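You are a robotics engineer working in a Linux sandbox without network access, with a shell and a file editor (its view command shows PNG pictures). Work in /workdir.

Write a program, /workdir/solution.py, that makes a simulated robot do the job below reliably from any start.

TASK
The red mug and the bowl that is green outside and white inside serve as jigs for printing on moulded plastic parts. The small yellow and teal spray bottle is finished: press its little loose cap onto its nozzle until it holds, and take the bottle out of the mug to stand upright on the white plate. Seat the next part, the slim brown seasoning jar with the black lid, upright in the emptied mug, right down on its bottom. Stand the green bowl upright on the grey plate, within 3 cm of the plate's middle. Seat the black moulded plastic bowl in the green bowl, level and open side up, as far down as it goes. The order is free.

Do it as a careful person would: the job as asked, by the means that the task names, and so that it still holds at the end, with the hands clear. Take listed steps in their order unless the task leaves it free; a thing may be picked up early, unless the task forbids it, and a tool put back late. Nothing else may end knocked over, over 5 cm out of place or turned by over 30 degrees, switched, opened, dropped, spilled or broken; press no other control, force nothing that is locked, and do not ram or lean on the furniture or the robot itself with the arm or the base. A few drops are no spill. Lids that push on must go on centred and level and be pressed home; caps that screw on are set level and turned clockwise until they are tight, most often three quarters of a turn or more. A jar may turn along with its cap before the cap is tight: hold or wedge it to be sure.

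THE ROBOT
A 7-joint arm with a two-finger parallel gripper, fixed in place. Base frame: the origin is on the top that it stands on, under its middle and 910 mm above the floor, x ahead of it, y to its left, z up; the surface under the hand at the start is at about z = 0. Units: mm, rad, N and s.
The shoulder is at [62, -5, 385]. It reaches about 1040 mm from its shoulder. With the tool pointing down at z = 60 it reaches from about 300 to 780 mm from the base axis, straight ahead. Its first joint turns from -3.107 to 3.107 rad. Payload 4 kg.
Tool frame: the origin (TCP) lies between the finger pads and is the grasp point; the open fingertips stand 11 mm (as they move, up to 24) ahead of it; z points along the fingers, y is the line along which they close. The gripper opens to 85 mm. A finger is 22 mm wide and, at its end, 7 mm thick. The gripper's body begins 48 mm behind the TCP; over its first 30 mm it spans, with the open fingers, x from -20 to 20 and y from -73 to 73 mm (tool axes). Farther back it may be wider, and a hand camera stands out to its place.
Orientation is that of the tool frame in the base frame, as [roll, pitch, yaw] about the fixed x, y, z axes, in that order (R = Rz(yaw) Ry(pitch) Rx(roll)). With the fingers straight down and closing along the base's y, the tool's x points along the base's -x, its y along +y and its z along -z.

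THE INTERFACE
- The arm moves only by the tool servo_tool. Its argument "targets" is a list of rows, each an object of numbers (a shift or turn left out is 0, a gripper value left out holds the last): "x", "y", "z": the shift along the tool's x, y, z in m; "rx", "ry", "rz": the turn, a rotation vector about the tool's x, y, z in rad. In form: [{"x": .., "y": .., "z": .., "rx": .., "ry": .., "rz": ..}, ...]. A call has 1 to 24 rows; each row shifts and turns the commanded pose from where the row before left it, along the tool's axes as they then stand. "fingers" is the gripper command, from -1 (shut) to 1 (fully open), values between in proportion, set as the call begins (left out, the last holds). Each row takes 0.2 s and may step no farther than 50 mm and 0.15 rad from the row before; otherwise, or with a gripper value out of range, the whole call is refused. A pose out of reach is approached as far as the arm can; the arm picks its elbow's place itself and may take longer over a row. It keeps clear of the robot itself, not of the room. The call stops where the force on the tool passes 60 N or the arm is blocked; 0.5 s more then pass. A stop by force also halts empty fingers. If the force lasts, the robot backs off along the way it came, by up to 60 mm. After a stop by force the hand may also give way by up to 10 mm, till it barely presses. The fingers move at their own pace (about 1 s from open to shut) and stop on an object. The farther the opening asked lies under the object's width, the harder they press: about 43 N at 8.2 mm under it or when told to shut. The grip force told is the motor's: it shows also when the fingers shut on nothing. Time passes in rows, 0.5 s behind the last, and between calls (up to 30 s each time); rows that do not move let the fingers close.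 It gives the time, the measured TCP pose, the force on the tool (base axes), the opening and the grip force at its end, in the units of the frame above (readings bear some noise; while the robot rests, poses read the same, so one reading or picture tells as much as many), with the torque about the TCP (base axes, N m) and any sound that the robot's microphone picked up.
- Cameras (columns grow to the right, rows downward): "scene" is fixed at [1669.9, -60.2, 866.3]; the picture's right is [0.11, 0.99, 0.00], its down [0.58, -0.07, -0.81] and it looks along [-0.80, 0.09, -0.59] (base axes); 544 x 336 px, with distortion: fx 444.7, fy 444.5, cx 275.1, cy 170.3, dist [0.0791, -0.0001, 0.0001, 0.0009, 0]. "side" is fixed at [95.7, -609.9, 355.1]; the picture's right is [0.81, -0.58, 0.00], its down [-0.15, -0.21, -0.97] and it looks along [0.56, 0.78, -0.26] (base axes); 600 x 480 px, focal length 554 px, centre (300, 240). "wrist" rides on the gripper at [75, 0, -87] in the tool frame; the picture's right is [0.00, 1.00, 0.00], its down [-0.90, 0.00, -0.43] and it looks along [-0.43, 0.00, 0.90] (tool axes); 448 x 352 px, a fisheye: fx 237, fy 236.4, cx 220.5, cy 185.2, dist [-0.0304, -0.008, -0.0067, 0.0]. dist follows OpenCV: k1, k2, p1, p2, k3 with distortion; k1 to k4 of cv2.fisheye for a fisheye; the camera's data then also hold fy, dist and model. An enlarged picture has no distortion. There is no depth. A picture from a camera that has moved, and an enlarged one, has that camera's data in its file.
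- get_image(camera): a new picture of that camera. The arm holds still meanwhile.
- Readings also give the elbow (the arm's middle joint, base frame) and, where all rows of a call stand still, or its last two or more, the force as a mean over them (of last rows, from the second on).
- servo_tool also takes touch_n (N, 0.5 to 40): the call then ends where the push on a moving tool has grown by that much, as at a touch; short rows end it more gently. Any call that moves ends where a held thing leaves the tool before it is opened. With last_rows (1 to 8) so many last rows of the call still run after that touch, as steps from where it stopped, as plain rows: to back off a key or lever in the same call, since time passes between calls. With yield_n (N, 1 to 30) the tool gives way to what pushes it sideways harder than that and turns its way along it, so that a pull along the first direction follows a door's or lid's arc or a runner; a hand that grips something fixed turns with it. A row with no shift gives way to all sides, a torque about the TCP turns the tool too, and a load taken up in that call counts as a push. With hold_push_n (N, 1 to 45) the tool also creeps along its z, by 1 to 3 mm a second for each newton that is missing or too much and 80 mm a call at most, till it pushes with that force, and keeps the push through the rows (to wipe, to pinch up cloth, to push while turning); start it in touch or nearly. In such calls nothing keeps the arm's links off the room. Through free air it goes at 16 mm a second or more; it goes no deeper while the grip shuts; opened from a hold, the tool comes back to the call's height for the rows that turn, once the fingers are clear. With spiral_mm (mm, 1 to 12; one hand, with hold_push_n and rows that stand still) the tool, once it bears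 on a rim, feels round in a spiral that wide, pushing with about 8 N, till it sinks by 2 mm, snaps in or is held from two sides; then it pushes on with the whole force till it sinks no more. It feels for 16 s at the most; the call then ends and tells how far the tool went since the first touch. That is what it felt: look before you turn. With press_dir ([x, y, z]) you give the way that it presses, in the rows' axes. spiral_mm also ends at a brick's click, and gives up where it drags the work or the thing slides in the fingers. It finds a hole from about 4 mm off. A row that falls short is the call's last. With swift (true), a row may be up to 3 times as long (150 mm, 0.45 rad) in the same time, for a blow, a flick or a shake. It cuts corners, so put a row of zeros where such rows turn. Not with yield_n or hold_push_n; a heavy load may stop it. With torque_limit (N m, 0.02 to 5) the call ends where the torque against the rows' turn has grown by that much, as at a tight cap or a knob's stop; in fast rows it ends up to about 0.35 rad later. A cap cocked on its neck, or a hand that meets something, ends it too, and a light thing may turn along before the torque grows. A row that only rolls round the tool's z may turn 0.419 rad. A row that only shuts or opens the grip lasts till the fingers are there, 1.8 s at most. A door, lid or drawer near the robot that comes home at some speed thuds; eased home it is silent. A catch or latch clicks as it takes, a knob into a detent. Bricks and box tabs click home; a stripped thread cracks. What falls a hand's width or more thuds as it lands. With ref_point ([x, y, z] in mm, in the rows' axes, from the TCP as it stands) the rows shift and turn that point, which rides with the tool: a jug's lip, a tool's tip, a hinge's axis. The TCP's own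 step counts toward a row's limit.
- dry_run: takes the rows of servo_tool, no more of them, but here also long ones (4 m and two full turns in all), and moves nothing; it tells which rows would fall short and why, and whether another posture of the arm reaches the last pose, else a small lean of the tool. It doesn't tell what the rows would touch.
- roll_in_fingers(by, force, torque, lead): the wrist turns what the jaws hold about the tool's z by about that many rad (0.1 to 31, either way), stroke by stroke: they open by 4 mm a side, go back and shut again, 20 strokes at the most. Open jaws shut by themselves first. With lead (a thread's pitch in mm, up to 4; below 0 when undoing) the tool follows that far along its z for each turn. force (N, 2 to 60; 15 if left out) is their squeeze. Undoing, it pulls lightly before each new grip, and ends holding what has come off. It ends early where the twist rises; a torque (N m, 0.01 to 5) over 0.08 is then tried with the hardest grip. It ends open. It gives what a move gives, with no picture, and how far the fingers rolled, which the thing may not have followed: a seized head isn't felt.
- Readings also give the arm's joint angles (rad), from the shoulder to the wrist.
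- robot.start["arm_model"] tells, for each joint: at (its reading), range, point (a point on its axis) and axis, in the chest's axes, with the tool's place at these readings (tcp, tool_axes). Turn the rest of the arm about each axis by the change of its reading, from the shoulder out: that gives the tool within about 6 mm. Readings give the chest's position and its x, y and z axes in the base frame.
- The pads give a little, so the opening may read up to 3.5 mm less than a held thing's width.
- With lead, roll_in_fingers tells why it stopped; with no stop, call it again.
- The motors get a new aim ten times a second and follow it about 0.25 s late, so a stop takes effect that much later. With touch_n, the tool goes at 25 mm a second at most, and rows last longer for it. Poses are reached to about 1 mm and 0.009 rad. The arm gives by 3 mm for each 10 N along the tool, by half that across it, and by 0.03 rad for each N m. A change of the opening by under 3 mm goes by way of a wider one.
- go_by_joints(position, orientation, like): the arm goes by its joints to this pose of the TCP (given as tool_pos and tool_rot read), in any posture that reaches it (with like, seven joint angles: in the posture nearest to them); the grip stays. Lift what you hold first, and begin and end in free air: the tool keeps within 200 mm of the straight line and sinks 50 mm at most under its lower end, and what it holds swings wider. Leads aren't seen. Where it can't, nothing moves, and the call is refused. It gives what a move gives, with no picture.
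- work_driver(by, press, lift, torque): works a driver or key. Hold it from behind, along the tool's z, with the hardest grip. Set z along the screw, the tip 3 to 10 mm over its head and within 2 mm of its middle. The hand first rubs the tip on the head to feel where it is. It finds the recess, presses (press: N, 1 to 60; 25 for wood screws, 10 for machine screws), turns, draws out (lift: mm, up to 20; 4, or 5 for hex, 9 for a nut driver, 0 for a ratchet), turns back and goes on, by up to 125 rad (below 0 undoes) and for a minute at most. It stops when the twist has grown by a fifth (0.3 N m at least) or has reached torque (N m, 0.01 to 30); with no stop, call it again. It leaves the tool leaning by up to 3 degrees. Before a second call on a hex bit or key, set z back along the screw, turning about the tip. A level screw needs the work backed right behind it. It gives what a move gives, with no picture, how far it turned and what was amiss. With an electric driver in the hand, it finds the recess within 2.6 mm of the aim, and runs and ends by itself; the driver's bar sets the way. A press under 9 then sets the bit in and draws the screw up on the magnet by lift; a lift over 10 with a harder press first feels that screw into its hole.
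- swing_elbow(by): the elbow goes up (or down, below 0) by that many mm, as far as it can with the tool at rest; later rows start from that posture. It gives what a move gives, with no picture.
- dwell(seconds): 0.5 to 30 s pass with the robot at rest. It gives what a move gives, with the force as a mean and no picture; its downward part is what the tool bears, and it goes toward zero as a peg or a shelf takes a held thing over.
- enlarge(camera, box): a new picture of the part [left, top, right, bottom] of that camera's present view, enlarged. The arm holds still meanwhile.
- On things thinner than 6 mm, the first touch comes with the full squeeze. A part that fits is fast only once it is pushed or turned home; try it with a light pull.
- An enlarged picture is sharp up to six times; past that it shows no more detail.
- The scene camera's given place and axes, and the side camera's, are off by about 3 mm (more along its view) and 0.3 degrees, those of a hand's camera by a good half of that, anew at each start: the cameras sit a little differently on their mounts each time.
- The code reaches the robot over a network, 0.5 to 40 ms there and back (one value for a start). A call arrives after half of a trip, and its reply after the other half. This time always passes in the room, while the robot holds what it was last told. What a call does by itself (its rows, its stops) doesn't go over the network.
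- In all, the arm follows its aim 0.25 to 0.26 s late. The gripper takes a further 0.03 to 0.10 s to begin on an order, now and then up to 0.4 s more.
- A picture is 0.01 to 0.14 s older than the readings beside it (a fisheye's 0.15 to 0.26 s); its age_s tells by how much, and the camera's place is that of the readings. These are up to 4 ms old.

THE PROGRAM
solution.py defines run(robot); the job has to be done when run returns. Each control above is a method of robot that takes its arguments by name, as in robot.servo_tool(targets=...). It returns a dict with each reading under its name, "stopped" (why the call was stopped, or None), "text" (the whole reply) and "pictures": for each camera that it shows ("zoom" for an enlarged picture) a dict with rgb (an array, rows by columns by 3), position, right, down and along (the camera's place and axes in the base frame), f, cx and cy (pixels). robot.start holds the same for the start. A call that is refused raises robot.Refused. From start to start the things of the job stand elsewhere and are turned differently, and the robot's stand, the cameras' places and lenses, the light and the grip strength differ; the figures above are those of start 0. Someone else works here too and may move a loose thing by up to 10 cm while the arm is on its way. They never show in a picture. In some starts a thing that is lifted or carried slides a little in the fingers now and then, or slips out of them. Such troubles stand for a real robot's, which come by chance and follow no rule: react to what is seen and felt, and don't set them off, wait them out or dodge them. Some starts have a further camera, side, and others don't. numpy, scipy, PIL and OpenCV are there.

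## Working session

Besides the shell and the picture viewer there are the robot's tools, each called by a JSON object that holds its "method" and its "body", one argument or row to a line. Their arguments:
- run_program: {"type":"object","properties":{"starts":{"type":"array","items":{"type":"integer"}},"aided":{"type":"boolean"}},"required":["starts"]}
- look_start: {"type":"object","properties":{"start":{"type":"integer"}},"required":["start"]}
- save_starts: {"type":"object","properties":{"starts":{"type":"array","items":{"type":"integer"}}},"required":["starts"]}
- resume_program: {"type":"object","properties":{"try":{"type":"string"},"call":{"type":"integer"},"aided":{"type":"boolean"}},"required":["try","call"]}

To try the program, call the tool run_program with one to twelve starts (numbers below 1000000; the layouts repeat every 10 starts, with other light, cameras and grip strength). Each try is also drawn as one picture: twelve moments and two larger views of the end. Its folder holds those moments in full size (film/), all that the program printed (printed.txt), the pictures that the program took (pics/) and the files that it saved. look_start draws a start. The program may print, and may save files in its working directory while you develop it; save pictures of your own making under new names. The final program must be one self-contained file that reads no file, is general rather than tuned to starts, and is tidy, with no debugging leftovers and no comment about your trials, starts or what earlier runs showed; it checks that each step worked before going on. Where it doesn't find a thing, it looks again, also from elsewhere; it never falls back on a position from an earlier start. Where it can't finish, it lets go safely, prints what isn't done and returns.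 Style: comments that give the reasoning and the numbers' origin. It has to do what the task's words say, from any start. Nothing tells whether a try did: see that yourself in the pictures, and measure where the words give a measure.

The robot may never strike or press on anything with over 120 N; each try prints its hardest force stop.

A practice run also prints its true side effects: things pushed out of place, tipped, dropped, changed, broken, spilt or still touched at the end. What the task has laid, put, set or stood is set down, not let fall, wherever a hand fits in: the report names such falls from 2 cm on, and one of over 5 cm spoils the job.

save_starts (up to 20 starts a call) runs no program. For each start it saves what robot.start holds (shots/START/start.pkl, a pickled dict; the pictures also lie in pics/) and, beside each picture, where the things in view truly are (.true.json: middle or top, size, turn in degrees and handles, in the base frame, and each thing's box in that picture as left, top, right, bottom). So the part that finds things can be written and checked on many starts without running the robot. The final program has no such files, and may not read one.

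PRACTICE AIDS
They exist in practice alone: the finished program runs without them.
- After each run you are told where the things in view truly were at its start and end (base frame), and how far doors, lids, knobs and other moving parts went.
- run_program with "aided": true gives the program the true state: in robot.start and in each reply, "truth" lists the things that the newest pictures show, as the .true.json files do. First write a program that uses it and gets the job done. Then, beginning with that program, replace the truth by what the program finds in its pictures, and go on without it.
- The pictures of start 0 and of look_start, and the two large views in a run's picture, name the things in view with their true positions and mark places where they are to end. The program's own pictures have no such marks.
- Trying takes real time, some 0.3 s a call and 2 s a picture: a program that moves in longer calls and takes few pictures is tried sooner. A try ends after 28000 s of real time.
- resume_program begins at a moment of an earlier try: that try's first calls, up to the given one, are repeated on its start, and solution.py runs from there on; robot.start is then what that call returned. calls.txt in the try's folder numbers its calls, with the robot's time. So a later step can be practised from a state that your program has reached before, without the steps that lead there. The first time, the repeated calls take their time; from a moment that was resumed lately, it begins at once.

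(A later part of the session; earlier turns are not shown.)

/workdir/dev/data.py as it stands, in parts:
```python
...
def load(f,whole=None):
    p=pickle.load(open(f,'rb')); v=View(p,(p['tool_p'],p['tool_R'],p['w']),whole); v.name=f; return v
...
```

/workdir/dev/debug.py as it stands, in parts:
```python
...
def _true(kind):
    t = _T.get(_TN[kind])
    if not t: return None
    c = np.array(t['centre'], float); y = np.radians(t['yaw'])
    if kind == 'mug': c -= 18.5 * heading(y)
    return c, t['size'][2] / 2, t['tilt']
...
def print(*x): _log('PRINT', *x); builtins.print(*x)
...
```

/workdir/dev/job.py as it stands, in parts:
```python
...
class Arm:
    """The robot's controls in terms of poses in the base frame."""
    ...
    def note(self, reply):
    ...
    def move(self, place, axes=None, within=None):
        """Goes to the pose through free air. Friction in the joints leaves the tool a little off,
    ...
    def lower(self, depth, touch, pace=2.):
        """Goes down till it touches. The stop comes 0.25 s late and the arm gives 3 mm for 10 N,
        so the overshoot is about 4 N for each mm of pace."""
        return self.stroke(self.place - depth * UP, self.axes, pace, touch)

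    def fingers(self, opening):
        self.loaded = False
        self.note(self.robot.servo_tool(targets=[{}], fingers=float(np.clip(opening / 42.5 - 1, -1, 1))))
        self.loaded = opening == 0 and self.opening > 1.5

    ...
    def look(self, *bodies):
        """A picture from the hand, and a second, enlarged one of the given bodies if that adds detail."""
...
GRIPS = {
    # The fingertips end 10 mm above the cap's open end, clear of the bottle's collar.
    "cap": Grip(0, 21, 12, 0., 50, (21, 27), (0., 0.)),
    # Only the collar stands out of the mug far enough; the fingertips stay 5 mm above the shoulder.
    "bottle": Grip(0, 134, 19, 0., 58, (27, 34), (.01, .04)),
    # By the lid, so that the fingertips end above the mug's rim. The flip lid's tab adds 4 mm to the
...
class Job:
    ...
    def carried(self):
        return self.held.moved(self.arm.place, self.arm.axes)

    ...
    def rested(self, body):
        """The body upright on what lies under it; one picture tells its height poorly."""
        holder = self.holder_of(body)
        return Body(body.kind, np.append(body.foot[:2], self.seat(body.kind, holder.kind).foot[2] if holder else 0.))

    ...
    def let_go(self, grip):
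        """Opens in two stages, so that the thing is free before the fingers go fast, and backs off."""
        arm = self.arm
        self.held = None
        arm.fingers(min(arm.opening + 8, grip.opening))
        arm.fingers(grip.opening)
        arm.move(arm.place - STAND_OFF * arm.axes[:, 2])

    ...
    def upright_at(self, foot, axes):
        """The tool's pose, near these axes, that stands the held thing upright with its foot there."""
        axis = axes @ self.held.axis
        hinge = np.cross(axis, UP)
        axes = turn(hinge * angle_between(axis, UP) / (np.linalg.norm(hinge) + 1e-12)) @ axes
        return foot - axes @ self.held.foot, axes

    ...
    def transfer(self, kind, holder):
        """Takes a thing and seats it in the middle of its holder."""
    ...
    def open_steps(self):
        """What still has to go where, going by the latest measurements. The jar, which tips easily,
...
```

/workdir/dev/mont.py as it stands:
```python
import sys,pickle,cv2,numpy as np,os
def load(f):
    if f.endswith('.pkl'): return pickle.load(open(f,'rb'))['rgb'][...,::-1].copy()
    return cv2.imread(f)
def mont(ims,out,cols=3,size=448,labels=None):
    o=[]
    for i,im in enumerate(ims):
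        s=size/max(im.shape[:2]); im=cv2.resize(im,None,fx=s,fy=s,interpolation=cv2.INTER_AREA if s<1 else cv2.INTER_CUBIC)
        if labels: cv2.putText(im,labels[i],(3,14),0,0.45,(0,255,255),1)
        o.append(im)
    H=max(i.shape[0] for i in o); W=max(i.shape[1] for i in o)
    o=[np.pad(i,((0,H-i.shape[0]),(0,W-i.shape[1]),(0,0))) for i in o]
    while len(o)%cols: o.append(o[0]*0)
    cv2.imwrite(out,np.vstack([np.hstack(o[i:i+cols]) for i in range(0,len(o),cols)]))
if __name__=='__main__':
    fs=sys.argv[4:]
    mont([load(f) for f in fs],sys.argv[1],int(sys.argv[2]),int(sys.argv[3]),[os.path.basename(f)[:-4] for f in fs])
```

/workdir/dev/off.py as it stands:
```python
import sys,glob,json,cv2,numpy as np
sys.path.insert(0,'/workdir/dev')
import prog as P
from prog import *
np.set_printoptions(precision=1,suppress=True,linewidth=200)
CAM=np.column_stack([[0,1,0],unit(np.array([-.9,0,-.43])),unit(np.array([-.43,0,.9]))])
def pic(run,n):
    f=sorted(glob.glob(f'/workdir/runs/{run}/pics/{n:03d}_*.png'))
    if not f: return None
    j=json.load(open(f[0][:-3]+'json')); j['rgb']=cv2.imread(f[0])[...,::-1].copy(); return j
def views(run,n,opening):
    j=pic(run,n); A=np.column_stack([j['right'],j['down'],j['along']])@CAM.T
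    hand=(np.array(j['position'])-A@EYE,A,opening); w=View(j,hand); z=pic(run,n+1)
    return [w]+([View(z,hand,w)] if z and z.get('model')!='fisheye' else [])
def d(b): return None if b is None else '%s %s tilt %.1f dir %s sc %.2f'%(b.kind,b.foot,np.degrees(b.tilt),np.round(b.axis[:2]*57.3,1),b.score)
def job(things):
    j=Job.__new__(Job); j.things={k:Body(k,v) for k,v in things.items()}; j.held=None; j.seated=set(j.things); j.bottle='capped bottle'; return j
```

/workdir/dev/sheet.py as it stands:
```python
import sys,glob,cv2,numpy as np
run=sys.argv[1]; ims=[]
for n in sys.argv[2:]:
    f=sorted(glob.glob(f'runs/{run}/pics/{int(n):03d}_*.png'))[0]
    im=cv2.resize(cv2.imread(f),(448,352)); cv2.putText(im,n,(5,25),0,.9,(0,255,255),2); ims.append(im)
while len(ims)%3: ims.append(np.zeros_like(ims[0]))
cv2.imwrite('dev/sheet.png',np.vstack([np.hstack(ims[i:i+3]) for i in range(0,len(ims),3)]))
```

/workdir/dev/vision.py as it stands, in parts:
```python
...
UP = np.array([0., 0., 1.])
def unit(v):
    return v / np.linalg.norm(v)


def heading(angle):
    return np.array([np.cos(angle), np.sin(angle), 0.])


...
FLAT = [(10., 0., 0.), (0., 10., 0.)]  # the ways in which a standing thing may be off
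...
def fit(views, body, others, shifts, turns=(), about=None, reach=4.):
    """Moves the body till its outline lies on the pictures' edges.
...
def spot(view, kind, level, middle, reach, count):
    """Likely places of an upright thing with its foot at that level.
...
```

```bash
cd /workdir; cat dev/fin.py; python3 dev/fin.py 013 | cut -c1-200; python3 dev/fin.py 020 | cut -c1-200; sed -n 228,237p runs/024_start216/calls.txt; sed -n 338,346p runs/024_start214/calls.txt; cp solution.py dev/sol_023.py
```

```text
import sys,glob,re,pickle,numpy as np
sys.path.insert(0,'/workdir/dev')
from rec import *
for d in sorted(glob.glob('/workdir/runs/%s*'%sys.argv[1])):
    T=Rec(d).truth(10**6); c=lambda k:np.array(T[TN[k]]['centre']); t=lambda k:T[TN[k]]['tilt']
    mug=c('mug')-18.5*heading(np.radians(T['mug']['yaw']))
    f=lambda k,b:'%s d%.0f z%.0f t%d'%(k[:5],np.linalg.norm((c(k)-b)[:2]),c(k)[2],t(k))
    print(d[-11:],f('cap',c('bottle')),'|',f('bottle',c('white plate')),'|',f('jar',mug),'|',f('green bowl',c('grey plate')),'|',f('black bowl',c('green bowl')))
013_start70 cap d0 z166 t0 | bottl d3 z82 t0 | jar d0 z70 t0 | green d2 z40 t0 | black d1 z64 t2
013_start71 cap d0 z166 t0 | bottl d2 z82 t0 | jar d3 z70 t0 | green d2 z40 t0 | black d1 z64 t1
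013_start72 cap d0 z166 t0 | bottl d1 z82 t0 | jar d4 z70 t0 | green d1 z40 t0 | black d0 z64 t1
013_start73 cap d0 z166 t0 | bottl d1 z82 t0 | jar d3 z70 t0 | green d3 z40 t0 | black d0 z64 t0
013_start74 cap d0 z166 t0 | bottl d2 z82 t0 | jar d3 z70 t0 | green d4 z40 t0 | black d1 z64 t1
013_start75 cap d0 z166 t0 | bottl d0 z82 t0 | jar d4 z70 t0 | green d4 z40 t0 | black d1 z64 t2
013_start76 cap d0 z166 t0 | bottl d1 z82 t0 | jar d2 z70 t0 | green d5 z40 t0 | black d0 z64 t1
013_start77 cap d0 z166 t0 | bottl d1 z82 t0 | jar d1 z70 t0 | green d6 z40 t0 | black d0 z64 t2
013_start78 cap d0 z166 t0 | bottl d2 z82 t0 | jar d1 z70 t0 | green d4 z40 t0 | black d1 z64 t2
013_start79 cap d0 z166 t0 | bottl d1 z82 t0 | jar d5 z70 t0 | green d4 z40 t0 | black d0 z64 t2
013_start82 cap d0 z166 t0 | bottl d2 z82 t0 | jar d2 z70 t0 | green d4 z40 t0 | black d0 z64 t1
013_start84 cap d0 z166 t0 | bottl d1 z82 t0 | jar d4 z70 t0 | green d4 z40 t0 | black d1 z64 t2
020_start90 cap d0 z166 t0 | bottl d1 z82 t0 | jar d3 z70 t0 | green d1 z40 t0 | black d1 z64 t1
020_start91 cap d0 z166 t0 | bottl d1 z82 t0 | jar d2 z70 t0 | green d1 z40 t0 | black d0 z64 t2
020_start92 cap d0 z166 t0 | bottl d1 z82 t0 | jar d2 z70 t0 | green d4 z40 t0 | black d0 z64 t2
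020_start93 cap d0 z166 t0 | bottl d0 z82 t0 | jar d2 z70 t0 | green d4 z40 t0 | black d0 z64 t1
020_start94 cap d0 z166 t0 | bottl d1 z82 t0 | jar d2 z70 t0 | green d1 z40 t0 | black d0 z64 t1
020_start95 cap d0 z166 t0 | bottl d1 z82 t0 | jar d4 z70 t0 | green d3 z40 t0 | black d1 z64 t2
020_start96 cap d0 z166 t0 | bottl d1 z82 t0 | jar d3 z70 t0 | green d1 z40 t0 | black d1 z64 t2
020_start97 cap d0 z166 t0 | bottl d1 z82 t0 | jar d4 z70 t0 | green d2 z40 t0 | black d0 z64 t1
020_start98 cap d0 z166 t0 | bottl d2 z82 t0 | jar d2 z70 t0 | green d0 z40 t0 | black d1 z64 t2
020_start99 cap d0 z166 t0 | bottl d1 z82 t0 | jar d2 z70 t0 | green d3 z40 t0 | black d1 z64 t1
228 296.8 s servo_tool
229 297.8 s dwell
230 297.9 s get_image
231 299.8 s servo_tool
232 300.9 s dwell
233 300.9 s get_image
234 316.7 s servo_tool
235 317.7 s dwell
236 317.7 s get_image
237 320.4 s servo_tool
338 432.5 s servo_tool
339 433.5 s dwell
340 433.5 s get_image
341 434.9 s servo_tool
342 435.9 s dwell
343 435.9 s get_image
344 436.9 s servo_tool
345 438.6 s servo_tool
346 439.6 s dwell
```

```bash
cd /workdir; grep -E "get_image|enlarge" runs/024_start216/calls.txt | awk '{printf "%s(%s%s) ",$1,$2,substr($4,1,1)}' | cut -c 600-; echo; ls runs/024_start216/pics/*.png | xargs -n1 basename | tr '\n' ' ' | sed 's/_wrist.png/w/g; s/_zoom.png/z/g' | cut -c 230-; echo; sed -n 208,250p runs/024_start216/calls.txt | tr '\n' ';'
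```

```text
) 210(261.9g) 213(264.7g) 217(269.4g) 230(297.9g) 233(300.9g) 236(317.7g) 239(321.4g) 242(325.1g) 246(331.7g) 249(335.9g) 250(336.0e) 254(340.3g) 259(345.1g) 263(353.2g) 264(353.3e) 269(359.5g) 277(370.3g) 278(370.3e) 283(382.3g) 286(385.2g) 290(403.2g) 293(405.8g) 297(409.7g) 302(415.9g) 306(420.6g) 311(425.8g) 320(437.9g) 321(438.0e) 326(443.4g) 329(446.3g) 

9w 178w 179z 184w 188w 192w 198w 203w 208w 217w 218z 223w 226w 231w 236w 241w 244w 248w 263w 266w 270w 273w 276w 280w 284w 285z 289w 294w 299w 300z 305w 313w 314z 320w 323w 328w 331w 335w 340w 344w 350w 359w 360z 365w 369w 

208 260.8 s servo_tool;209 261.9 s dwell;210 261.9 s get_image;211 263.6 s servo_tool;212 264.7 s dwell;213 264.7 s get_image;214 267.2 s servo_tool;215 268.4 s servo_tool;216 269.4 s dwell;217 269.4 s get_image;218 271.9 s servo_tool;219 272.8 s servo_tool;220 273.7 s servo_tool;221 279.1 s servo_tool;222 285.2 s servo_tool;223 290.1 s servo_tool;224 291.1 s servo_tool;225 292.2 s servo_tool;226 293.1 s servo_tool;227 294.5 s servo_tool;228 296.8 s servo_tool;229 297.8 s dwell;230 297.9 s get_image;231 299.8 s servo_tool;232 300.9 s dwell;233 300.9 s get_image;234 316.7 s servo_tool;235 317.7 s dwell;236 317.7 s get_image;237 320.4 s servo_tool;238 321.4 s dwell;239 321.4 s get_image;240 324.0 s servo_tool;241 325.1 s dwell;242 325.1 s get_image;243 329.2 s servo_tool;244 330.7 s servo_tool;245 331.7 s dwell;246 331.7 s get_image;247 334.9 s servo_tool;248 335.9 s dwell;249 335.9 s get_image;250 336.0 s enlarge;
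```

```bash
cd /workdir; cat > dev/map.py <<'E'
import sys,glob,os
run=sys.argv[1]
calls=[l.split() for l in open(f'runs/{run}/calls.txt') if 'get_image' in l or 'enlarge' in l]
pics=sorted(int(os.path.basename(f)[:3]) for f in glob.glob(f'runs/{run}/pics/*.png') if not os.path.basename(f).startswith('000'))
print(' '.join(f'p{p}=c{c[0]}@{c[1]}' for p,c in zip(pics,calls) if int(sys.argv[2])<=p<=int(sys.argv[3])))
E
python3 dev/map.py 024_start216 200 245; python3 dev/map.py 024_start214 315 350; sed -n 176,206p runs/024_start216/calls.txt | tr '\n' ';'
```

```text
p203=c175@222.7 p208=c180@227.9 p217=c188@238.4 p218=c189@238.5 p223=c194@243.0 p226=c197@245.5 p231=c201@249.3 p236=c206@258.2 p241=c210@261.9 p244=c213@264.7
p317=c282@342.8 p325=c290@353.4 p326=c291@353.4 p332=c296@357.9 p335=c299@360.3 p340=c304@364.7 p345=c309@373.4 p350=c313@377.1
176 224.1 s servo_tool;177 225.6 s servo_tool;178 226.9 s servo_tool;179 227.9 s dwell;180 227.9 s get_image;181 229.1 s servo_tool;182 231.3 s servo_tool;183 234.4 s servo_tool;184 235.4 s servo_tool;185 236.3 s servo_tool;186 237.3 s servo_tool;187 238.4 s dwell;188 238.4 s get_image;189 238.5 s enlarge;190 240.4 s servo_tool;191 241.2 s servo_tool;192 241.9 s servo_tool;193 242.9 s dwell;194 243.0 s get_image;195 244.4 s servo_tool;196 245.5 s dwell;197 245.5 s get_image;198 246.4 s servo_tool;199 248.2 s servo_tool;200 249.2 s dwell;201 249.3 s get_image;202 250.2 s servo_tool;203 255.8 s servo_tool;204 257.1 s servo_tool;205 258.1 s dwell;206 258.2 s get_image;
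```

```bash
cd /workdir; cat > dev/x1.py <<'E'


np.set_printoptions(precision=1, suppress=True, linewidth=220)
def show(robot, arm, tag):
    r = robot.get_image(camera="wrist"); t = r['truth']; t = t.get('things', t) if isinstance(t, dict) else t
    s = ' '.join('%s %s t%s' % (x['name'][:5], x['centre'], x.get('tilt')) for x in t if x['name'] in ('cereal bowl', 'black plastic bowl'))
    print(tag, arm.place, 'w', arm.opening, 'F', arm.reply['ft_force'], 'T', arm.reply['torque'], s)
def run(robot):
    robot.start = robot.dwell(seconds=.5)
    arm = Arm(robot)
    print(arm.axes.round(2).tolist())
    show(robot, arm, 'start')
    for w in (22, 16, 10, 0):
        arm.fingers(w); show(robot, arm, 'w%d' % w)
    for k in range(8):
        arm.move(arm.place + 6 * UP); show(robot, arm, 'up')
    arm.move(arm.place + 60 * UP); show(robot, arm, 'up')
E
cat dev/vision.py dev/job.py dev/x1.py > solution.py
```

```text
(no output)
```

{"method": "resume_program", "body": {
  "try": "024_start216",
  "call": 201,
  "aided": true
}}

```text
start 216: the program ran to its end; ended at 258 s after 28 calls; force stops 0; side effects: egg bowl is still touched; picture: runs/025_start216/film.png
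truly, at the start (base frame, mm): throat spray bottle middle [730.0, -20.0, 83.0], turned 0.0 degrees; small serving plate middle [361.0, 8.0, 13.0], turned -170.0 degrees; seasoning jar middle [542.0, 266.0, 63.0], turned -110.0 degrees; mug middle [730.0, -38.0, 48.0], turned -90.0 degrees; cereal bowl middle [900.0, 200.0, 34.0], turned 0.0 degrees; side plate middle [890.0, 10.0, 10.0], turned 0.0 degrees; black plastic bowl middle [716.0, 263.0, 30.0], turned 89.0 degrees; seasoning jar flip lid middle [542.0, 266.0, 130.0], turned to -0.0 degrees (shut 0.0, open 150.0); clear salad tub middle [360.0, 317.0, 43.0], turned 95.0 degrees; spinach leaf middle [390.0, 313.0, 8.0], turned 90.0 degrees; bag of shredded cheese middle [544.0, 438.0, 54.0]; spinach leaf middle [328.0, 246.0, 9.0], turned 21.0 degrees; spinach leaf middle [338.0, 398.0, 9.0], turned 160.0 degrees; crumpled clear bag middle [678.0, 437.0, 41.0]; lid middle [720.0, 100.0, 16.0], turned 0.0 degrees; short pepper oil bottle middle [369.0, 606.0, 126.0], turned 50.0 degrees
truly, at the end (base frame, mm): throat spray bottle middle [358.0, 10.0, 82.0], turned 0.0 degrees; small serving plate middle [361.0, 8.0, 13.0], turned -170.0 degrees; seasoning jar middle [732.0, -17.0, 70.0], turned -138.0 degrees; mug middle [730.0, -38.0, 48.0], turned -90.0 degrees; cereal bowl middle [896.0, 7.0, 40.0], turned -61.0 degrees; side plate middle [890.0, 10.0, 10.0], turned 0.0 degrees; black plastic bowl middle [898.0, 7.0, 166.0], turned 34.0 degrees; seasoning jar flip lid middle [732.0, -17.0, 137.0], turned to -0.0 degrees (shut 0.0, open 150.0); salt canister spout middle [930.0, 329.0, 137.0], turned to -0.0 degrees (shut 0.0, open 60.0); salt canister middle [930.0, 350.0, 69.0], turned 0.0 degrees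; spinach leaf middle [1108.0, 267.0, 63.0], turned -163.0 degrees; spinach leaf middle [1115.0, 268.0, 65.0], turned -166.0 degrees; spinach leaf middle [1129.0, 243.0, 67.0], turned 48.0 degrees; spinach leaf middle [1123.0, 250.0, 54.0], turned -109.0 degrees; spinach leaf middle [1124.0, 258.0, 59.0], turned 64.0 degrees; spinach leaf middle [1140.0, 239.0, 61.0], turned 43.0 degrees
truly, parts that move: seasoning jar flip lid turns from 0 (shut) to 150 (open) degrees: -0 at the start, -0 to -0 on the way, -0 at the end; salt canister spout turns from 0 (shut) to 60 (open) degrees: -0 at the start, -0 to -0 on the way, -0 at the end
[[0.5, 0.8, 0.34], [0.86, -0.48, -0.16], [0.03, 0.37, -0.93]]
start [829.7  47.7  99.1] w 30.0 F [-0.4, -0.6, -0.8] T [-0.02, -0.01, 0.03] cerea [899.0, 9.0, 40.0] t0 black [900.0, 7.0, 64.0] t5
w22 [830.7  48.   98.9] w 22.1 F [-0.4, -0.5, -1.3] T [-0.02, -0.01, 0.05] cerea [899.0, 9.0, 40.0] t0 black [900.0, 7.0, 64.0] t5
w16 [830.7  48.   98.9] w 15.9 F [-0.1, 0.3, -0.7] T [-0.01, -0.03, 0.02] cerea [899.0, 9.0, 40.0] t0 black [900.0, 7.0, 64.0] t5
w10 [830.7  48.   98.8] w 9.9 F [-0.3, -0.5, -0.6] T [0.01, -0.01, 0.0] cerea [899.0, 9.0, 40.0] t0 black [900.0, 7.0, 64.0] t5
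w0 [830.9  47.9  99.8] w 3.3 F [1.6, 0.3, 1.9] T [-0.08, -0.1, 0.09] cerea [898.0, 8.0, 40.0] t0 black [899.0, 7.0, 64.0] t4
up [830.1  47.7 103.6] w 2.9 F [-0.5, -0.1, -1.2] T [0.0, 0.03, 0.01] cerea [896.0, 7.0, 40.0] t0 black [897.0, 7.0, 66.0] t3
up [830.4  46.8 109.8] w 2.9 F [0.0, 0.0, -0.5] T [0.03, 0.03, 0.01] cerea [896.0, 7.0, 40.0] t0 black [898.0, 6.0, 72.0] t3
up [829.9  46.9 115.9] w 2.9 F [-0.4, -0.1, -1.0] T [-0.01, 0.06, 0.0] cerea [896.0, 7.0, 40.0] t0 black [898.0, 6.0, 78.0] t3
up [830.1  46.9 122.5] w 2.9 F [-0.1, 0.7, -0.8] T [0.01, 0.02, -0.04] cerea [896.0, 7.0, 40.0] t0 black [897.0, 6.0, 84.0] t2
up [829.8  48.  129. ] w 2.9 F [-0.5, -1.1, -0.7] T [-0.01, 0.05, -0.02] cerea [896.0, 7.0, 40.0] t0 black [897.0, 7.0, 91.0] t2
up [830.5  47.8 134.1] w 2.9 F [-0.5, -1.1, -1.0] T [-0.01, 0.04, 0.0] cerea [896.0, 7.0, 40.0] t0 black [898.0, 7.0, 96.0] t2
up [830.4  48.6 139.8] w 2.9 F [0.5, 0.8, -0.9] T [0.05, 0.06, -0.01] cerea [896.0, 7.0, 40.0] t0 black [898.0, 8.0, 101.0] t2
up [829.8  47.9 145.4] w 2.9 F [0.2, 0.6, -1.0] T [0.03, 0.0, 0.0] cerea [896.0, 7.0, 40.0] t0 black [897.0, 7.0, 107.0] t2
up [830.3  47.6 205.4] w 2.9 F [-0.1, -0.5, -0.3] T [0.0, 0.01, -0.03] cerea [896.0, 7.0, 40.0] t0 black [898.0, 7.0, 166.0] t2
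```

```bash
cd /workdir; python3 - <<'E'
s=open('dev/x1.py').read()
i=s.index("    for w in")
s=s[:i]+'''    arm.fingers(0); show(robot, arm, 'w0')
    arm.move(arm.place + 105 * UP); show(robot, arm, 'up')
    arm.note(robot.dwell(seconds=1.)); show(robot, arm, 'wait')
'''
open('dev/x2.py','w').write(s)
E
cat dev/vision.py dev/job.py dev/x2.py > solution.py; python3 dev/fin.py 022 | cut -c60-200
cat > dev/o2.py <<'E'
from off import *
import os
for rd in sorted(glob.glob('/workdir/runs/02[34]_*')):
    run=os.path.basename(rd); ns=sorted(int(os.path.basename(f)[:3]) for f in glob.glob(rd+'/pics/*_wrist.png'))
    # last picture before the final survey
    zs=[pic(run,n)['position'][2] for n in ns]
    k=max(i for i,z in enumerate(zs) if z<300); v=views(run,ns[k],30)
    pl,A,_=v[0].hand
    j=job({}); best=None
    found=[fit(v,b,[],FLAT) for b in spot(v[0],'black bowl',34.5,(850,0),150,3)]; up=max(found,key=lambda b:b.score)
    t=fit(v,up,[],FLAT+[3*UP],[(.1,0,0),(0,.1,0)],up.top,10.); t=fit(v,t,[],FLAT+[3*UP],[(.1,0,0),(0,.1,0)],t.top,5.)
    out=unit((pl+60*A[:,2]-t.foot)*[1,1,0]); tang=np.cross(UP,out)
    print(run,ns[k],'up %.2f'%up.score,'tilt %.1f sc %.2f'%(np.degrees(t.tilt),t.score),'lean to hand %.1f, tangential %.1f'%(57.3*t.axis@out,57.3*t.axis@tang),'toolz out %.2f tang %.2f'%(A[:,2]@out,A[:,2]@tang))
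E
cd dev; python3 o2.py
```

```text
0 | green d5 z40 t0 | black d0 z64 t1
0 | green d2 z40 t0 | black d1 z64 t5
0 | green d8 z40 t0 | black d1 z64 t4
0 | green d2 z40 t0 | black d0 z64 t1
0 | green d7 z40 t0 | black d0 z64 t0
0 | green d8 z40 t0 | black d1 z64 t3
0 | green d7 z40 t0 | black d1 z64 t1
0 | green d1 z40 t0 | black d1 z64 t3
023_start200 296 up 0.79 tilt 0.8 sc 0.88 lean to hand 0.7, tangential -0.4 toolz out -0.35 tang 0.05
023_start201 250 up 0.93 tilt 1.0 sc 0.93 lean to hand 0.8, tangential 0.7 toolz out -0.34 tang -0.00
023_start202 215 up 0.90 tilt 1.1 sc 0.91 lean to hand 0.9, tangential 0.7 toolz out -0.34 tang 0.00
023_start203 231 up 0.91 tilt 2.4 sc 0.89 lean to hand 1.1, tangential -2.1 toolz out -0.34 tang -0.00
023_start204 278 up 0.84 tilt 2.9 sc 0.92 lean to hand 2.8, tangential 0.7 toolz out -0.35 tang -0.00
023_start205 207 up 0.87 tilt 1.5 sc 0.90 lean to hand -0.0, tangential 1.5 toolz out -0.33 tang 0.01
023_start206 232 up 0.80 tilt 2.6 sc 0.92 lean to hand 0.9, tangential 2.4 toolz out -0.35 tang 0.01
023_start207 260 up 0.93 tilt 1.8 sc 0.92 lean to hand -1.1, tangential 1.5 toolz out -0.34 tang -0.00
023_start208 209 up 0.79 tilt 3.1 sc 0.81 lean to hand -1.1, tangential -2.9 toolz out -0.36 tang -0.04
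023_start209 265 up 0.94 tilt 0.8 sc 0.94 lean to hand -0.6, tangential -0.6 toolz out -0.33 tang 0.04
024_start210 216 up 0.86 tilt 2.0 sc 0.86 lean to hand -0.0, tangential 2.0 toolz out -0.34 tang 0.02
024_start211 232 up 0.86 tilt 1.5 sc 0.91 lean to hand 0.9, tangential -1.2 toolz out -0.35 tang 0.01
024_start212 230 up 0.87 tilt 0.8 sc 0.88 lean to hand 0.3, tangential -0.7 toolz out -0.37 tang 0.05
024_start213 231 up 0.71 tilt 1.9 sc 0.86 lean to hand -0.6, tangential -1.8 toolz out -0.34 tang -0.02
024_start214 409 up 0.88 tilt 2.3 sc 0.91 lean to hand 1.2, tangential 2.0 toolz out -0.34 tang -0.02
024_start215 240 up 0.92 tilt 1.9 sc 0.94 lean to hand 1.9, tangential 0.2 toolz out -0.35 tang -0.00
024_start216 359 up 0.67 tilt 0.4 sc 0.83 lean to hand 0.3, tangential -0.3 toolz out -0.37 tang 0.02
024_start217 255 up 0.92 tilt 1.9 sc 0.90 lean to hand 0.0, tangential 1.9 toolz out -0.34 tang -0.03
024_start218 211 up 0.87 tilt 1.3 sc 0.88 lean to hand -0.4, tangential 1.2 toolz out -0.34 tang 0.01
024_start219 221 up 0.76 tilt 4.2 sc 0.83 lean to hand -2.5, tangential -3.3 toolz out -0.34 tang 0.00
```

{"method": "resume_program", "body": {
  "try": "024_start216",
  "call": 201,
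  "aided": true
}}

```text
start 216: the program ran to its end; ended at 251 s after 8 calls; force stops 0; side effects: egg bowl is still touched; picture: runs/026_start216/film.png
truly, at the start (base frame, mm): throat spray bottle middle [730.0, -20.0, 83.0], turned 0.0 degrees; small serving plate middle [361.0, 8.0, 13.0], turned -170.0 degrees; seasoning jar middle [542.0, 266.0, 63.0], turned -110.0 degrees; mug middle [730.0, -38.0, 48.0], turned -90.0 degrees; cereal bowl middle [900.0, 200.0, 34.0], turned 0.0 degrees; side plate middle [890.0, 10.0, 10.0], turned 0.0 degrees; black plastic bowl middle [716.0, 263.0, 30.0], turned 89.0 degrees; seasoning jar flip lid middle [542.0, 266.0, 130.0], turned to -0.0 degrees (shut 0.0, open 150.0); clear salad tub middle [360.0, 317.0, 43.0], turned 95.0 degrees; spinach leaf middle [390.0, 313.0, 8.0], turned 90.0 degrees; bag of shredded cheese middle [544.0, 438.0, 54.0]; spinach leaf middle [328.0, 246.0, 9.0], turned 21.0 degrees; spinach leaf middle [338.0, 398.0, 9.0], turned 160.0 degrees; crumpled clear bag middle [678.0, 437.0, 41.0]; lid middle [720.0, 100.0, 16.0], turned 0.0 degrees; short pepper oil bottle middle [369.0, 606.0, 126.0], turned 50.0 degrees
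truly, at the end (base frame, mm): throat spray bottle middle [358.0, 10.0, 82.0], turned 0.0 degrees; small serving plate middle [361.0, 8.0, 13.0], turned -170.0 degrees; seasoning jar middle [732.0, -17.0, 70.0], turned -138.0 degrees; mug middle [730.0, -38.0, 48.0], turned -90.0 degrees; cereal bowl middle [896.0, 7.0, 40.0], turned -61.0 degrees; side plate middle [890.0, 10.0, 10.0], turned 0.0 degrees; black plastic bowl middle [900.0, 6.0, 165.0], turned 34.0 degrees; seasoning jar flip lid middle [732.0, -17.0, 137.0], turned to -0.0 degrees (shut 0.0, open 150.0); salt canister spout middle [930.0, 329.0, 137.0], turned to -0.0 degrees (shut 0.0, open 60.0); salt canister middle [930.0, 350.0, 69.0], turned 0.0 degrees; spinach leaf middle [1108.0, 267.0, 63.0], turned -163.0 degrees; spinach leaf middle [1129.0, 243.0, 67.0], turned 48.0 degrees; spinach leaf middle [1115.0, 268.0, 65.0], turned -166.0 degrees; spinach leaf middle [1123.0, 250.0, 54.0], turned -109.0 degrees; spinach leaf middle [1124.0, 258.0, 59.0], turned 64.0 degrees; spinach leaf middle [1140.0, 239.0, 61.0], turned 43.0 degrees
truly, parts that move: seasoning jar flip lid turns from 0 (shut) to 150 (open) degrees: -0 at the start, -0 to -0 on the way, -0 at the end; salt canister spout turns from 0 (shut) to 60 (open) degrees: -0 at the start, -0 to -0 on the way, -0 at the end
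[[0.5, 0.8, 0.34], [0.86, -0.48, -0.16], [0.03, 0.37, -0.93]]
start [829.8  47.9  99.1] w 29.9 F [-0.1, 0.2, -1.0] T [-0.02, -0.02, -0.03] cerea [899.0, 9.0, 40.0] t0 black [900.0, 7.0, 64.0] t5
w0 [831.   48.1  99.8] w 3.1 F [1.4, 0.9, 2.0] T [-0.07, -0.09, 0.09] cerea [898.0, 8.0, 40.0] t0 black [899.0, 7.0, 64.0] t5
up [832.3  47.2 203.3] w 2.7 F [0.4, -0.8, -0.8] T [0.01, 0.01, 0.02] cerea [896.0, 7.0, 40.0] t0 black [900.0, 6.0, 165.0] t3
wait [832.4  47.4 203.2] w 2.7 F [0.0, 0.3, 0.1] T [0.02, 0.05, -0.04] cerea [896.0, 7.0, 40.0] t0 black [900.0, 6.0, 165.0] t2
```

```bash
cd /workdir; sed -n 160,175p runs/024_start216/calls.txt | tr '\n' ';'; echo; sed -n 300,310p runs/024_start214/calls.txt | tr '\n' ';'; python3 - <<'E'
s=open('dev/x1.py').read()
i=s.index("    for w in")
open('dev/x3.py','w').write(s[:i].replace("    robot.start = robot.dwell","    print(robot.start['text'][:600]); robot.start = robot.dwell"))
E
cat dev/vision.py dev/job.py dev/x3.py > solution.py
```

```text
160 208.4 s dwell;161 208.4 s get_image;162 209.4 s servo_tool;163 211.3 s servo_tool;164 212.3 s dwell;165 212.3 s get_image;166 213.3 s servo_tool;167 214.0 s servo_tool;168 215.4 s servo_tool;169 216.8 s servo_tool;170 217.8 s dwell;171 217.8 s get_image;172 219.1 s servo_tool;173 221.7 s servo_tool;174 222.7 s dwell;175 222.7 s get_image;
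300 361.3 s servo_tool;301 362.0 s servo_tool;302 363.7 s servo_tool;303 364.7 s dwell;304 364.7 s get_image;305 365.7 s servo_tool;306 371.2 s servo_tool;307 372.4 s servo_tool;308 373.4 s dwell;309 373.4 s get_image;310 374.7 s servo_tool;
```

{"method": "resume_program", "body": {
  "try": "024_start216",
  "call": 203,
  "aided": true
}}

```text
start 216: the program ran to its end; ended at 249 s after 2 calls; force stops 0; side effects: egg bowl is still touched; picture: runs/027_start216/film.png
truly, at the start (base frame, mm): throat spray bottle middle [730.0, -20.0, 83.0], turned 0.0 degrees; small serving plate middle [361.0, 8.0, 13.0], turned -170.0 degrees; seasoning jar middle [542.0, 266.0, 63.0], turned -110.0 degrees; mug middle [730.0, -38.0, 48.0], turned -90.0 degrees; cereal bowl middle [900.0, 200.0, 34.0], turned 0.0 degrees; side plate middle [890.0, 10.0, 10.0], turned 0.0 degrees; black plastic bowl middle [716.0, 263.0, 30.0], turned 89.0 degrees; seasoning jar flip lid middle [542.0, 266.0, 130.0], turned to -0.0 degrees (shut 0.0, open 150.0); clear salad tub middle [360.0, 317.0, 43.0], turned 95.0 degrees; spinach leaf middle [390.0, 313.0, 8.0], turned 90.0 degrees; bag of shredded cheese middle [544.0, 438.0, 54.0]; spinach leaf middle [328.0, 246.0, 9.0], turned 21.0 degrees; spinach leaf middle [338.0, 398.0, 9.0], turned 160.0 degrees; crumpled clear bag middle [678.0, 437.0, 41.0]; lid middle [720.0, 100.0, 16.0], turned 0.0 degrees; short pepper oil bottle middle [369.0, 606.0, 126.0], turned 50.0 degrees
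truly, at the end (base frame, mm): throat spray bottle middle [358.0, 10.0, 82.0], turned 0.0 degrees; small serving plate middle [361.0, 8.0, 13.0], turned -170.0 degrees; seasoning jar middle [732.0, -17.0, 70.0], turned -138.0 degrees; mug middle [730.0, -38.0, 48.0], turned -90.0 degrees; cereal bowl middle [897.0, 8.0, 40.0], turned -60.0 degrees; side plate middle [890.0, 10.0, 10.0], turned 0.0 degrees; black plastic bowl middle [899.0, 7.0, 64.0], turned 34.0 degrees; seasoning jar flip lid middle [732.0, -17.0, 137.0], turned to -0.0 degrees (shut 0.0, open 150.0); salt canister spout middle [930.0, 329.0, 137.0], turned to -0.0 degrees (shut 0.0, open 60.0); salt canister middle [930.0, 350.0, 69.0], turned 0.0 degrees; spinach leaf middle [1108.0, 267.0, 63.0], turned -163.0 degrees; spinach leaf middle [1115.0, 268.0, 65.0], turned -166.0 degrees; spinach leaf middle [1129.0, 243.0, 67.0], turned 48.0 degrees; spinach leaf middle [1140.0, 239.0, 61.0], turned 43.0 degrees; egg middle [818.0, 410.0, 33.0], turned 1.0 degrees; spinach leaf middle [1103.0, 307.0, 63.0], turned 174.0 degrees
truly, parts that move: seasoning jar flip lid turns from 0 (shut) to 150 (open) degrees: -0 at the start, -0 to -0 on the way, -0 at the end; salt canister spout turns from 0 (shut) to 60 (open) degrees: -0 at the start, -0 to -0 on the way, -0 at the end
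t: 248.2
tool_pos: [831.0, 48.8, 99.7]
tool_rot: [2.758, -0.033, 1.054]
ft_force: [0.5, -0.4, 1.9]
mean force: [0.48, -0.13, 0.74]
torque: [-0.1, -0.07, 0.04]
gripper_width: 3.5
grasp_force: 29.4
joint angles: [0.108, 1.218, -0.101, 0.838, 0.421, 0.799, 0.668]
elbow: [452.8, 37.5, 527.9]
joints allow a turn about the tool's z of: [4.189, -2.618]
chest position: [0.1, 0.1, 384.8]
chest axes: [[1.0, 0.0, 0.0001], [0.0, 1.0, 0.0], [-0.0001, 0.0, 1.0]]
[[0.49, 0.8, 0.34], [0.87, -0.47, -0.16], [0.03, 0.37, -0.93]]
start [830.9  48.9  99.7] w 3.5 F [1.8, 0.3, 1.6] T [-0.11, -0.11, 0.06] cerea [897.0, 8.0, 40.0] t0 black [899.0, 7.0, 64.0] t5
```

```bash
cd /workdir; head -5 runs/027_start216/calls.txt; wc -l runs/027_start216/calls.txt; python3 - <<'E'
def L(r): return {int(l.split()[0]):(float(l.split()[1]),l.split()[3]) for l in open(f'runs/{r}/calls.txt')}
a,b=L('024_start216'),L('027_start216')
prev=0
for k in sorted(b):
    if k in a:
        d=a[k][0]-b[k][0]
        if abs(d-prev)>.35: print(k,a[k],b[k],round(d-prev,1))
        prev=d
E
```

```text
1 7.8 s go_by_joints
2 10.1 s servo_tool
3 11.1 s dwell
4 11.2 s get_image
5 14.0 s servo_tool
205 runs/027_start216/calls.txt
201 (249.3, 'get_image') (245.9, 'get_image') 3.4
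203 (255.8, 'servo_tool') (248.2, 'servo_tool') 4.3
205 (258.1, 'dwell') (249.3, 'get_image') 0.9
```

```bash
cd /workdir; cat dev/rec.py | head -30; python3 - <<'E'
import glob,pickle,numpy as np
for f in sorted(glob.glob('runs/0[12]*/rec.pkl')):
    try: R=pickle.load(open(f,'rb'))
    except Exception as e: continue
    t=0
    for i,(n,kw,rep) in enumerate(R):
        if 't' not in rep: continue
        if n=='servo_tool' and 'fingers' in kw and rep['t']-t>2.8 and R[i-1][0]=='servo_tool': print(f[5:-8],i,round(rep['t']-t,1),round(kw['fingers'],2),rep['tool_pos'],rep['gripper_width'],rep['stopped'],rep.get('heard'))
        t=rep['t']
E
```

```text
from prog import *
import pickle,glob,os,sys
from mont import mont
np.set_printoptions(precision=1,suppress=True,linewidth=200)
TN={'cap':'lid','bottle':'throat spray bottle','capped bottle':'throat spray bottle','jar':'seasoning jar','mug':'mug','green bowl':'cereal bowl','black bowl':'black plastic bowl','white plate':'small serving plate','grey plate':'side plate'}
class Rec:
    def __init__(s,d):
        s.d=d if '/' in d else glob.glob('/workdir/runs/*'+d)[-1]; s.r=pickle.load(open(s.d+'/rec.pkl','rb'))
    def hand(s,n):
        while 'tool_pos' not in s.r[n][2]: n-=1
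        r=s.r[n][2]; return np.array(r['tool_pos']),Rotation.from_euler('xyz',r['tool_rot']).as_matrix(),r['gripper_width']
    def pic(s,n):
        (c,p),=s.r[n][2]['pictures'].items(); p=dict(p); p['rgb']=cv2.imread(sorted(f for f in glob.glob(s.d+'/pics/*.png') if '/000_' not in f)[s.pics().index(n)])[...,::-1].copy(); return p
    def view(s,n):
        return View(s.pic(n),s.hand(n),s.view(n-1) if s.r[n][0]=='enlarge' else None)
    def pics(s): return [n for n,r in enumerate(s.r) if r[0] in('get_image','enlarge')]
    def truth(s,n):
        T={}
        for r in s.r[:n+1]:
            t=r[2].get('truth') or []
            for x in (t.get('things',t) if isinstance(t,dict) else t):
                if not(x['name']=='lid' and x['centre'][1]>480): T[x['name']]=x
        return T
    def true(s,n,k):
        t=s.truth(n)[TN[k]]; c=np.array(t['centre'],float)-UP*t['size'][2]/2
        if k=='mug': c-=18.5*heading(np.radians(t['yaw']))
        b=Body(k,c); b.ttilt=t['tilt']; return b
def draw(v,bodies,others=(),s=2,gamma=.7,crop=True):
    im=cv2.resize((255*(v.camera['rgb'][...,::-1]/255)**gamma).astype(np.uint8),None,fx=s,fy=s,interpolation=cv2.INTER_CUBIC); P=[]
    for b,c in zip(bodies,[(255,0,255),(0,255,0),(0,128,255),(255,128,0)]*3):
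```

```bash
cd /workdir; python3 - <<'E'
import glob,pickle,numpy as np
for f in sorted(glob.glob('runs/0[12]*/rec.pkl')):
    if f[5:8] not in ('011','013','020','022','021'): continue
    R=pickle.load(open(f,'rb')); last={}; lasti={}
    for i,(n,kw,rep) in enumerate(R):
        t=rep.get('truth') or []
        for x in (t.get('things',t) if isinstance(t,dict) else t):
            k=x['name']
            if k in('cereal bowl','black plastic bowl','mug','side plate','small serving plate','seasoning jar'):
                c=np.array(x['centre'])
                if k in last and np.linalg.norm((c-last[k])[:2])>15 and abs(c[2]-last[k][2])<8 and c[2]<72:
                    ws=[R[j][2].get('gripper_width') for j in range(lasti[k],i+1) if 'gripper_width' in R[j][2]]
                    ts=[(R[j][0][:2],len(R[j][1].get('targets',[])),round(R[j][2]['t']-R[j-1][2]['t'],1)) for j in range(lasti[k]+1,i+1) if 't' in R[j][2] and 't' in R[j-1][2]]
                    if ws and min(ws)>20: print(f[5:-8],k,lasti[k],i,last[k],c,ts[-8:])
                last[k]=c; lasti[k]=i
E
```

```text
011_start62 mug 86 87 [730. -38.  48.] [732.  71.  48.] [('se', 13, 3.2)]
011_start64 mug 139 140 [630. -38.  48.] [630.  72.  48.] [('se', 15, 3.6)]
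011_start69 cereal bowl 93 94 [900. 200.  34.] [867. 201.  34.] [('se', 13, 2.4)]
020_start99 cereal bowl 126 127 [900. 200.  34.] [919. 223.  34.] []
021_start103 cereal bowl 275 276 [850. 150.  34.] [833. 117.  34.] []
021_start103 cereal bowl 276 277 [833. 117.  34.] [826.  83.  34.] [('dw', 0, 1.1)]
021_start103 cereal bowl 340 341 [844.  37.  42.] [825.  38.  47.] [('se', 2, 0.9)]
022_start114 cereal bowl 157 158 [800. 200.  34.] [745. 175.  34.] []
022_start116 cereal bowl 178 179 [900. 200.  34.] [855. 194.  34.] []
```

```bash
cd /workdir; sed -n 60,100p dev/debug.py; cat dev/mk9.sh
```

```text
for _n in ('survey', 'approach', 'pick', 'bring_over', 'set_down', 'transfer', 'feel_onto_nozzle', 'cap_bottle', 'take_stock', 'put_back', 'inspect'):
    if hasattr(Job, _n): _wrap(Job, _n)
for _n in ('recognise', 'search', 'measure'):
    if hasattr(Job, _n): _wrap(Job, _n, lambda s, r, *a: _desc(r))
_hold = Job.hold
def _h(s, b): s.hs = b.score; _hold(s, b)
Job.hold = _h
_wrap(Job, 'measure_held', lambda s, r, *a: '%s hs %.2f inhand %s axis %s' % (_desc(s.carried()), s.hs, s.held.foot, np.degrees(s.held.axis[:2])))
_wrap(Job, 'true_up_camera', lambda s, r, *a: '%s mount %s inhand %s' % (_desc(s.carried()), s.arm.mount_error, s.held.foot))
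_wrap(Job, 'plan_grip', lambda s, r, *a: str(r))
def print(*x): _log('PRINT', *x); builtins.print(*x)
def run(robot):
    _T.clear(); _REC.clear(); _N[0] = 0; _D[0] = 0; t = time.process_time()
    job = _J[0] = Job(_Robot(robot))
    try: job.run()
    except Exception: _log(traceback.format_exc()); builtins.print('EXC', traceback.format_exc()[-300:])
    _log('END cpu %.0f' % (time.process_time() - t), [(k, _true(k)) for k in _TN if _true(k)])
    if '_LOG' not in globals(): pickle.dump(_REC, open('rec.pkl', 'wb'))
#!/bin/sh
cd /workdir; (cat dev/vision.py dev/job.py dev/debug.py dev/e9.py; echo "$1") > solution.py; python3 -m py_compile solution.py
```

```bash
cd /workdir; cat > dev/x4.py <<'E'


def _x(*a):
    with open('exp.txt', 'a') as f: builtins.print(*a, file=f)
def _tilt(self, body, views):
    for reach in (10., 5.):
        body = fit(views, body, [], FLAT + [3 * UP], [(.1, 0, 0), (0, .1, 0)], body.top, reach)
    return body
def _ft(arm, n=3):
    out = []
    for _ in range(n):
        arm.note(arm.robot.dwell(seconds=.5)); out.append(arm.reply['mean force'] + arm.reply['torque'])
    return np.mean(out, axis=0)
_K = [0]
_set = Job.set_down
def _sd(self, foot, entry):
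    arm, kind = self.arm, self.held.kind
    if kind != 'black bowl': return _set(self, foot, entry)
    mode = 'AB'[_K[0] % 2]; _K[0] += 1
    arm.move(*self.upright_at(foot + entry * UP, arm.axes), within=1.)
    out = unit((arm.place - foot) * [1, 1, 0]); F = np.column_stack([out, np.cross(UP, out), UP])
    def st(tag):
        v = arm.look(); b = _tilt(self, self.carried() if self.held else self.things[kind], v)
        tb, tg = _true(kind), _true('green bowl')
        return '%s: vis %s true t%d b-g %s g %s' % (tag, np.degrees(b.axis @ F)[:2], tb[2], (tb[0] - tg[0]) @ F, (tg[0] - foot) @ F[:, :2])
    arm.lower(entry - 12, 4, 5.)
    z = _ft(arm); s = [st('above')]
    arm.lower(28, 4, 1.5)
    d = _ft(arm) - z; f, t = d[:3], d[3:] * 1000
    # where the line of action meets the foot's plane
    p = arm.place + np.cross(f, t) / (f @ f); p = p + f * (foot[2] - p[2]) / f[2]
    s.append(st('touch') + ' F %s cop %s' % (f @ F, (p - foot) @ F[:, :2]))
    if mode == 'B':
        pts = [np.zeros(3)] + [3 * heading(a) for a in np.arange(13) * np.pi / 6] + [np.zeros(3)]
        rows = [dict(zip('xyz', map(float, (b - a) @ arm.axes / 1000))) for a, b in zip(pts, pts[1:])]
        arm.note(arm.robot.servo_tool(targets=rows, hold_push_n=3, press_dir=(-UP @ arm.axes).tolist()))
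        d = _ft(arm) - z; f, t = d[:3], d[3:] * 1000
        p = arm.place + np.cross(f, t) / (f @ f); p = p + f * (foot[2] - p[2]) / f[2]
        s.append(st('wiggle') + ' F %s cop %s' % (f @ F, (p - foot) @ F[:, :2]))
    self.things[kind] = self.rested(self.carried()); self.seated.add(kind)
    self.let_go(GRIPS[kind])
    s.append(st('free'))
    _x(mode, _K[0], 'pitch %.2f' % np.arcsin(arm.axes[2, 0]), '\n   ' + '\n   '.join(s))
    return True
Job.set_down = _sd
_fing = Arm.fingers
def _f(self, opening):
    t = self.reply['t']; _fing(self, opening)
    if self.reply['t'] - t > 3: _x('LONG fingers', opening, self.reply['t'] - t, self.reply['text'][-300:])
Arm.fingers = _f
def _open(self):
    steps = []
    if 'green bowl' not in self.seated: steps.append(('green bowl', 'grey plate'))
    if _K[0] < 6: steps.append(('black bowl', 'green bowl'))
    return steps
Job.open_steps = _open
def _work(self, tries):
    while self.open_steps():
        step = self.open_steps()[0]; tries[step] += 1
        if tries[step] > 9: tries[step] -= 1; return
        self.transfer(*step)
Job.work = _work
_run = run
def run(robot):
    _K[0] = 0; _run(robot)
E
cat dev/vision.py dev/job.py dev/debug.py dev/x4.py > solution.py; python3 -m py_compile solution.py
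```

```text
(no output)
```

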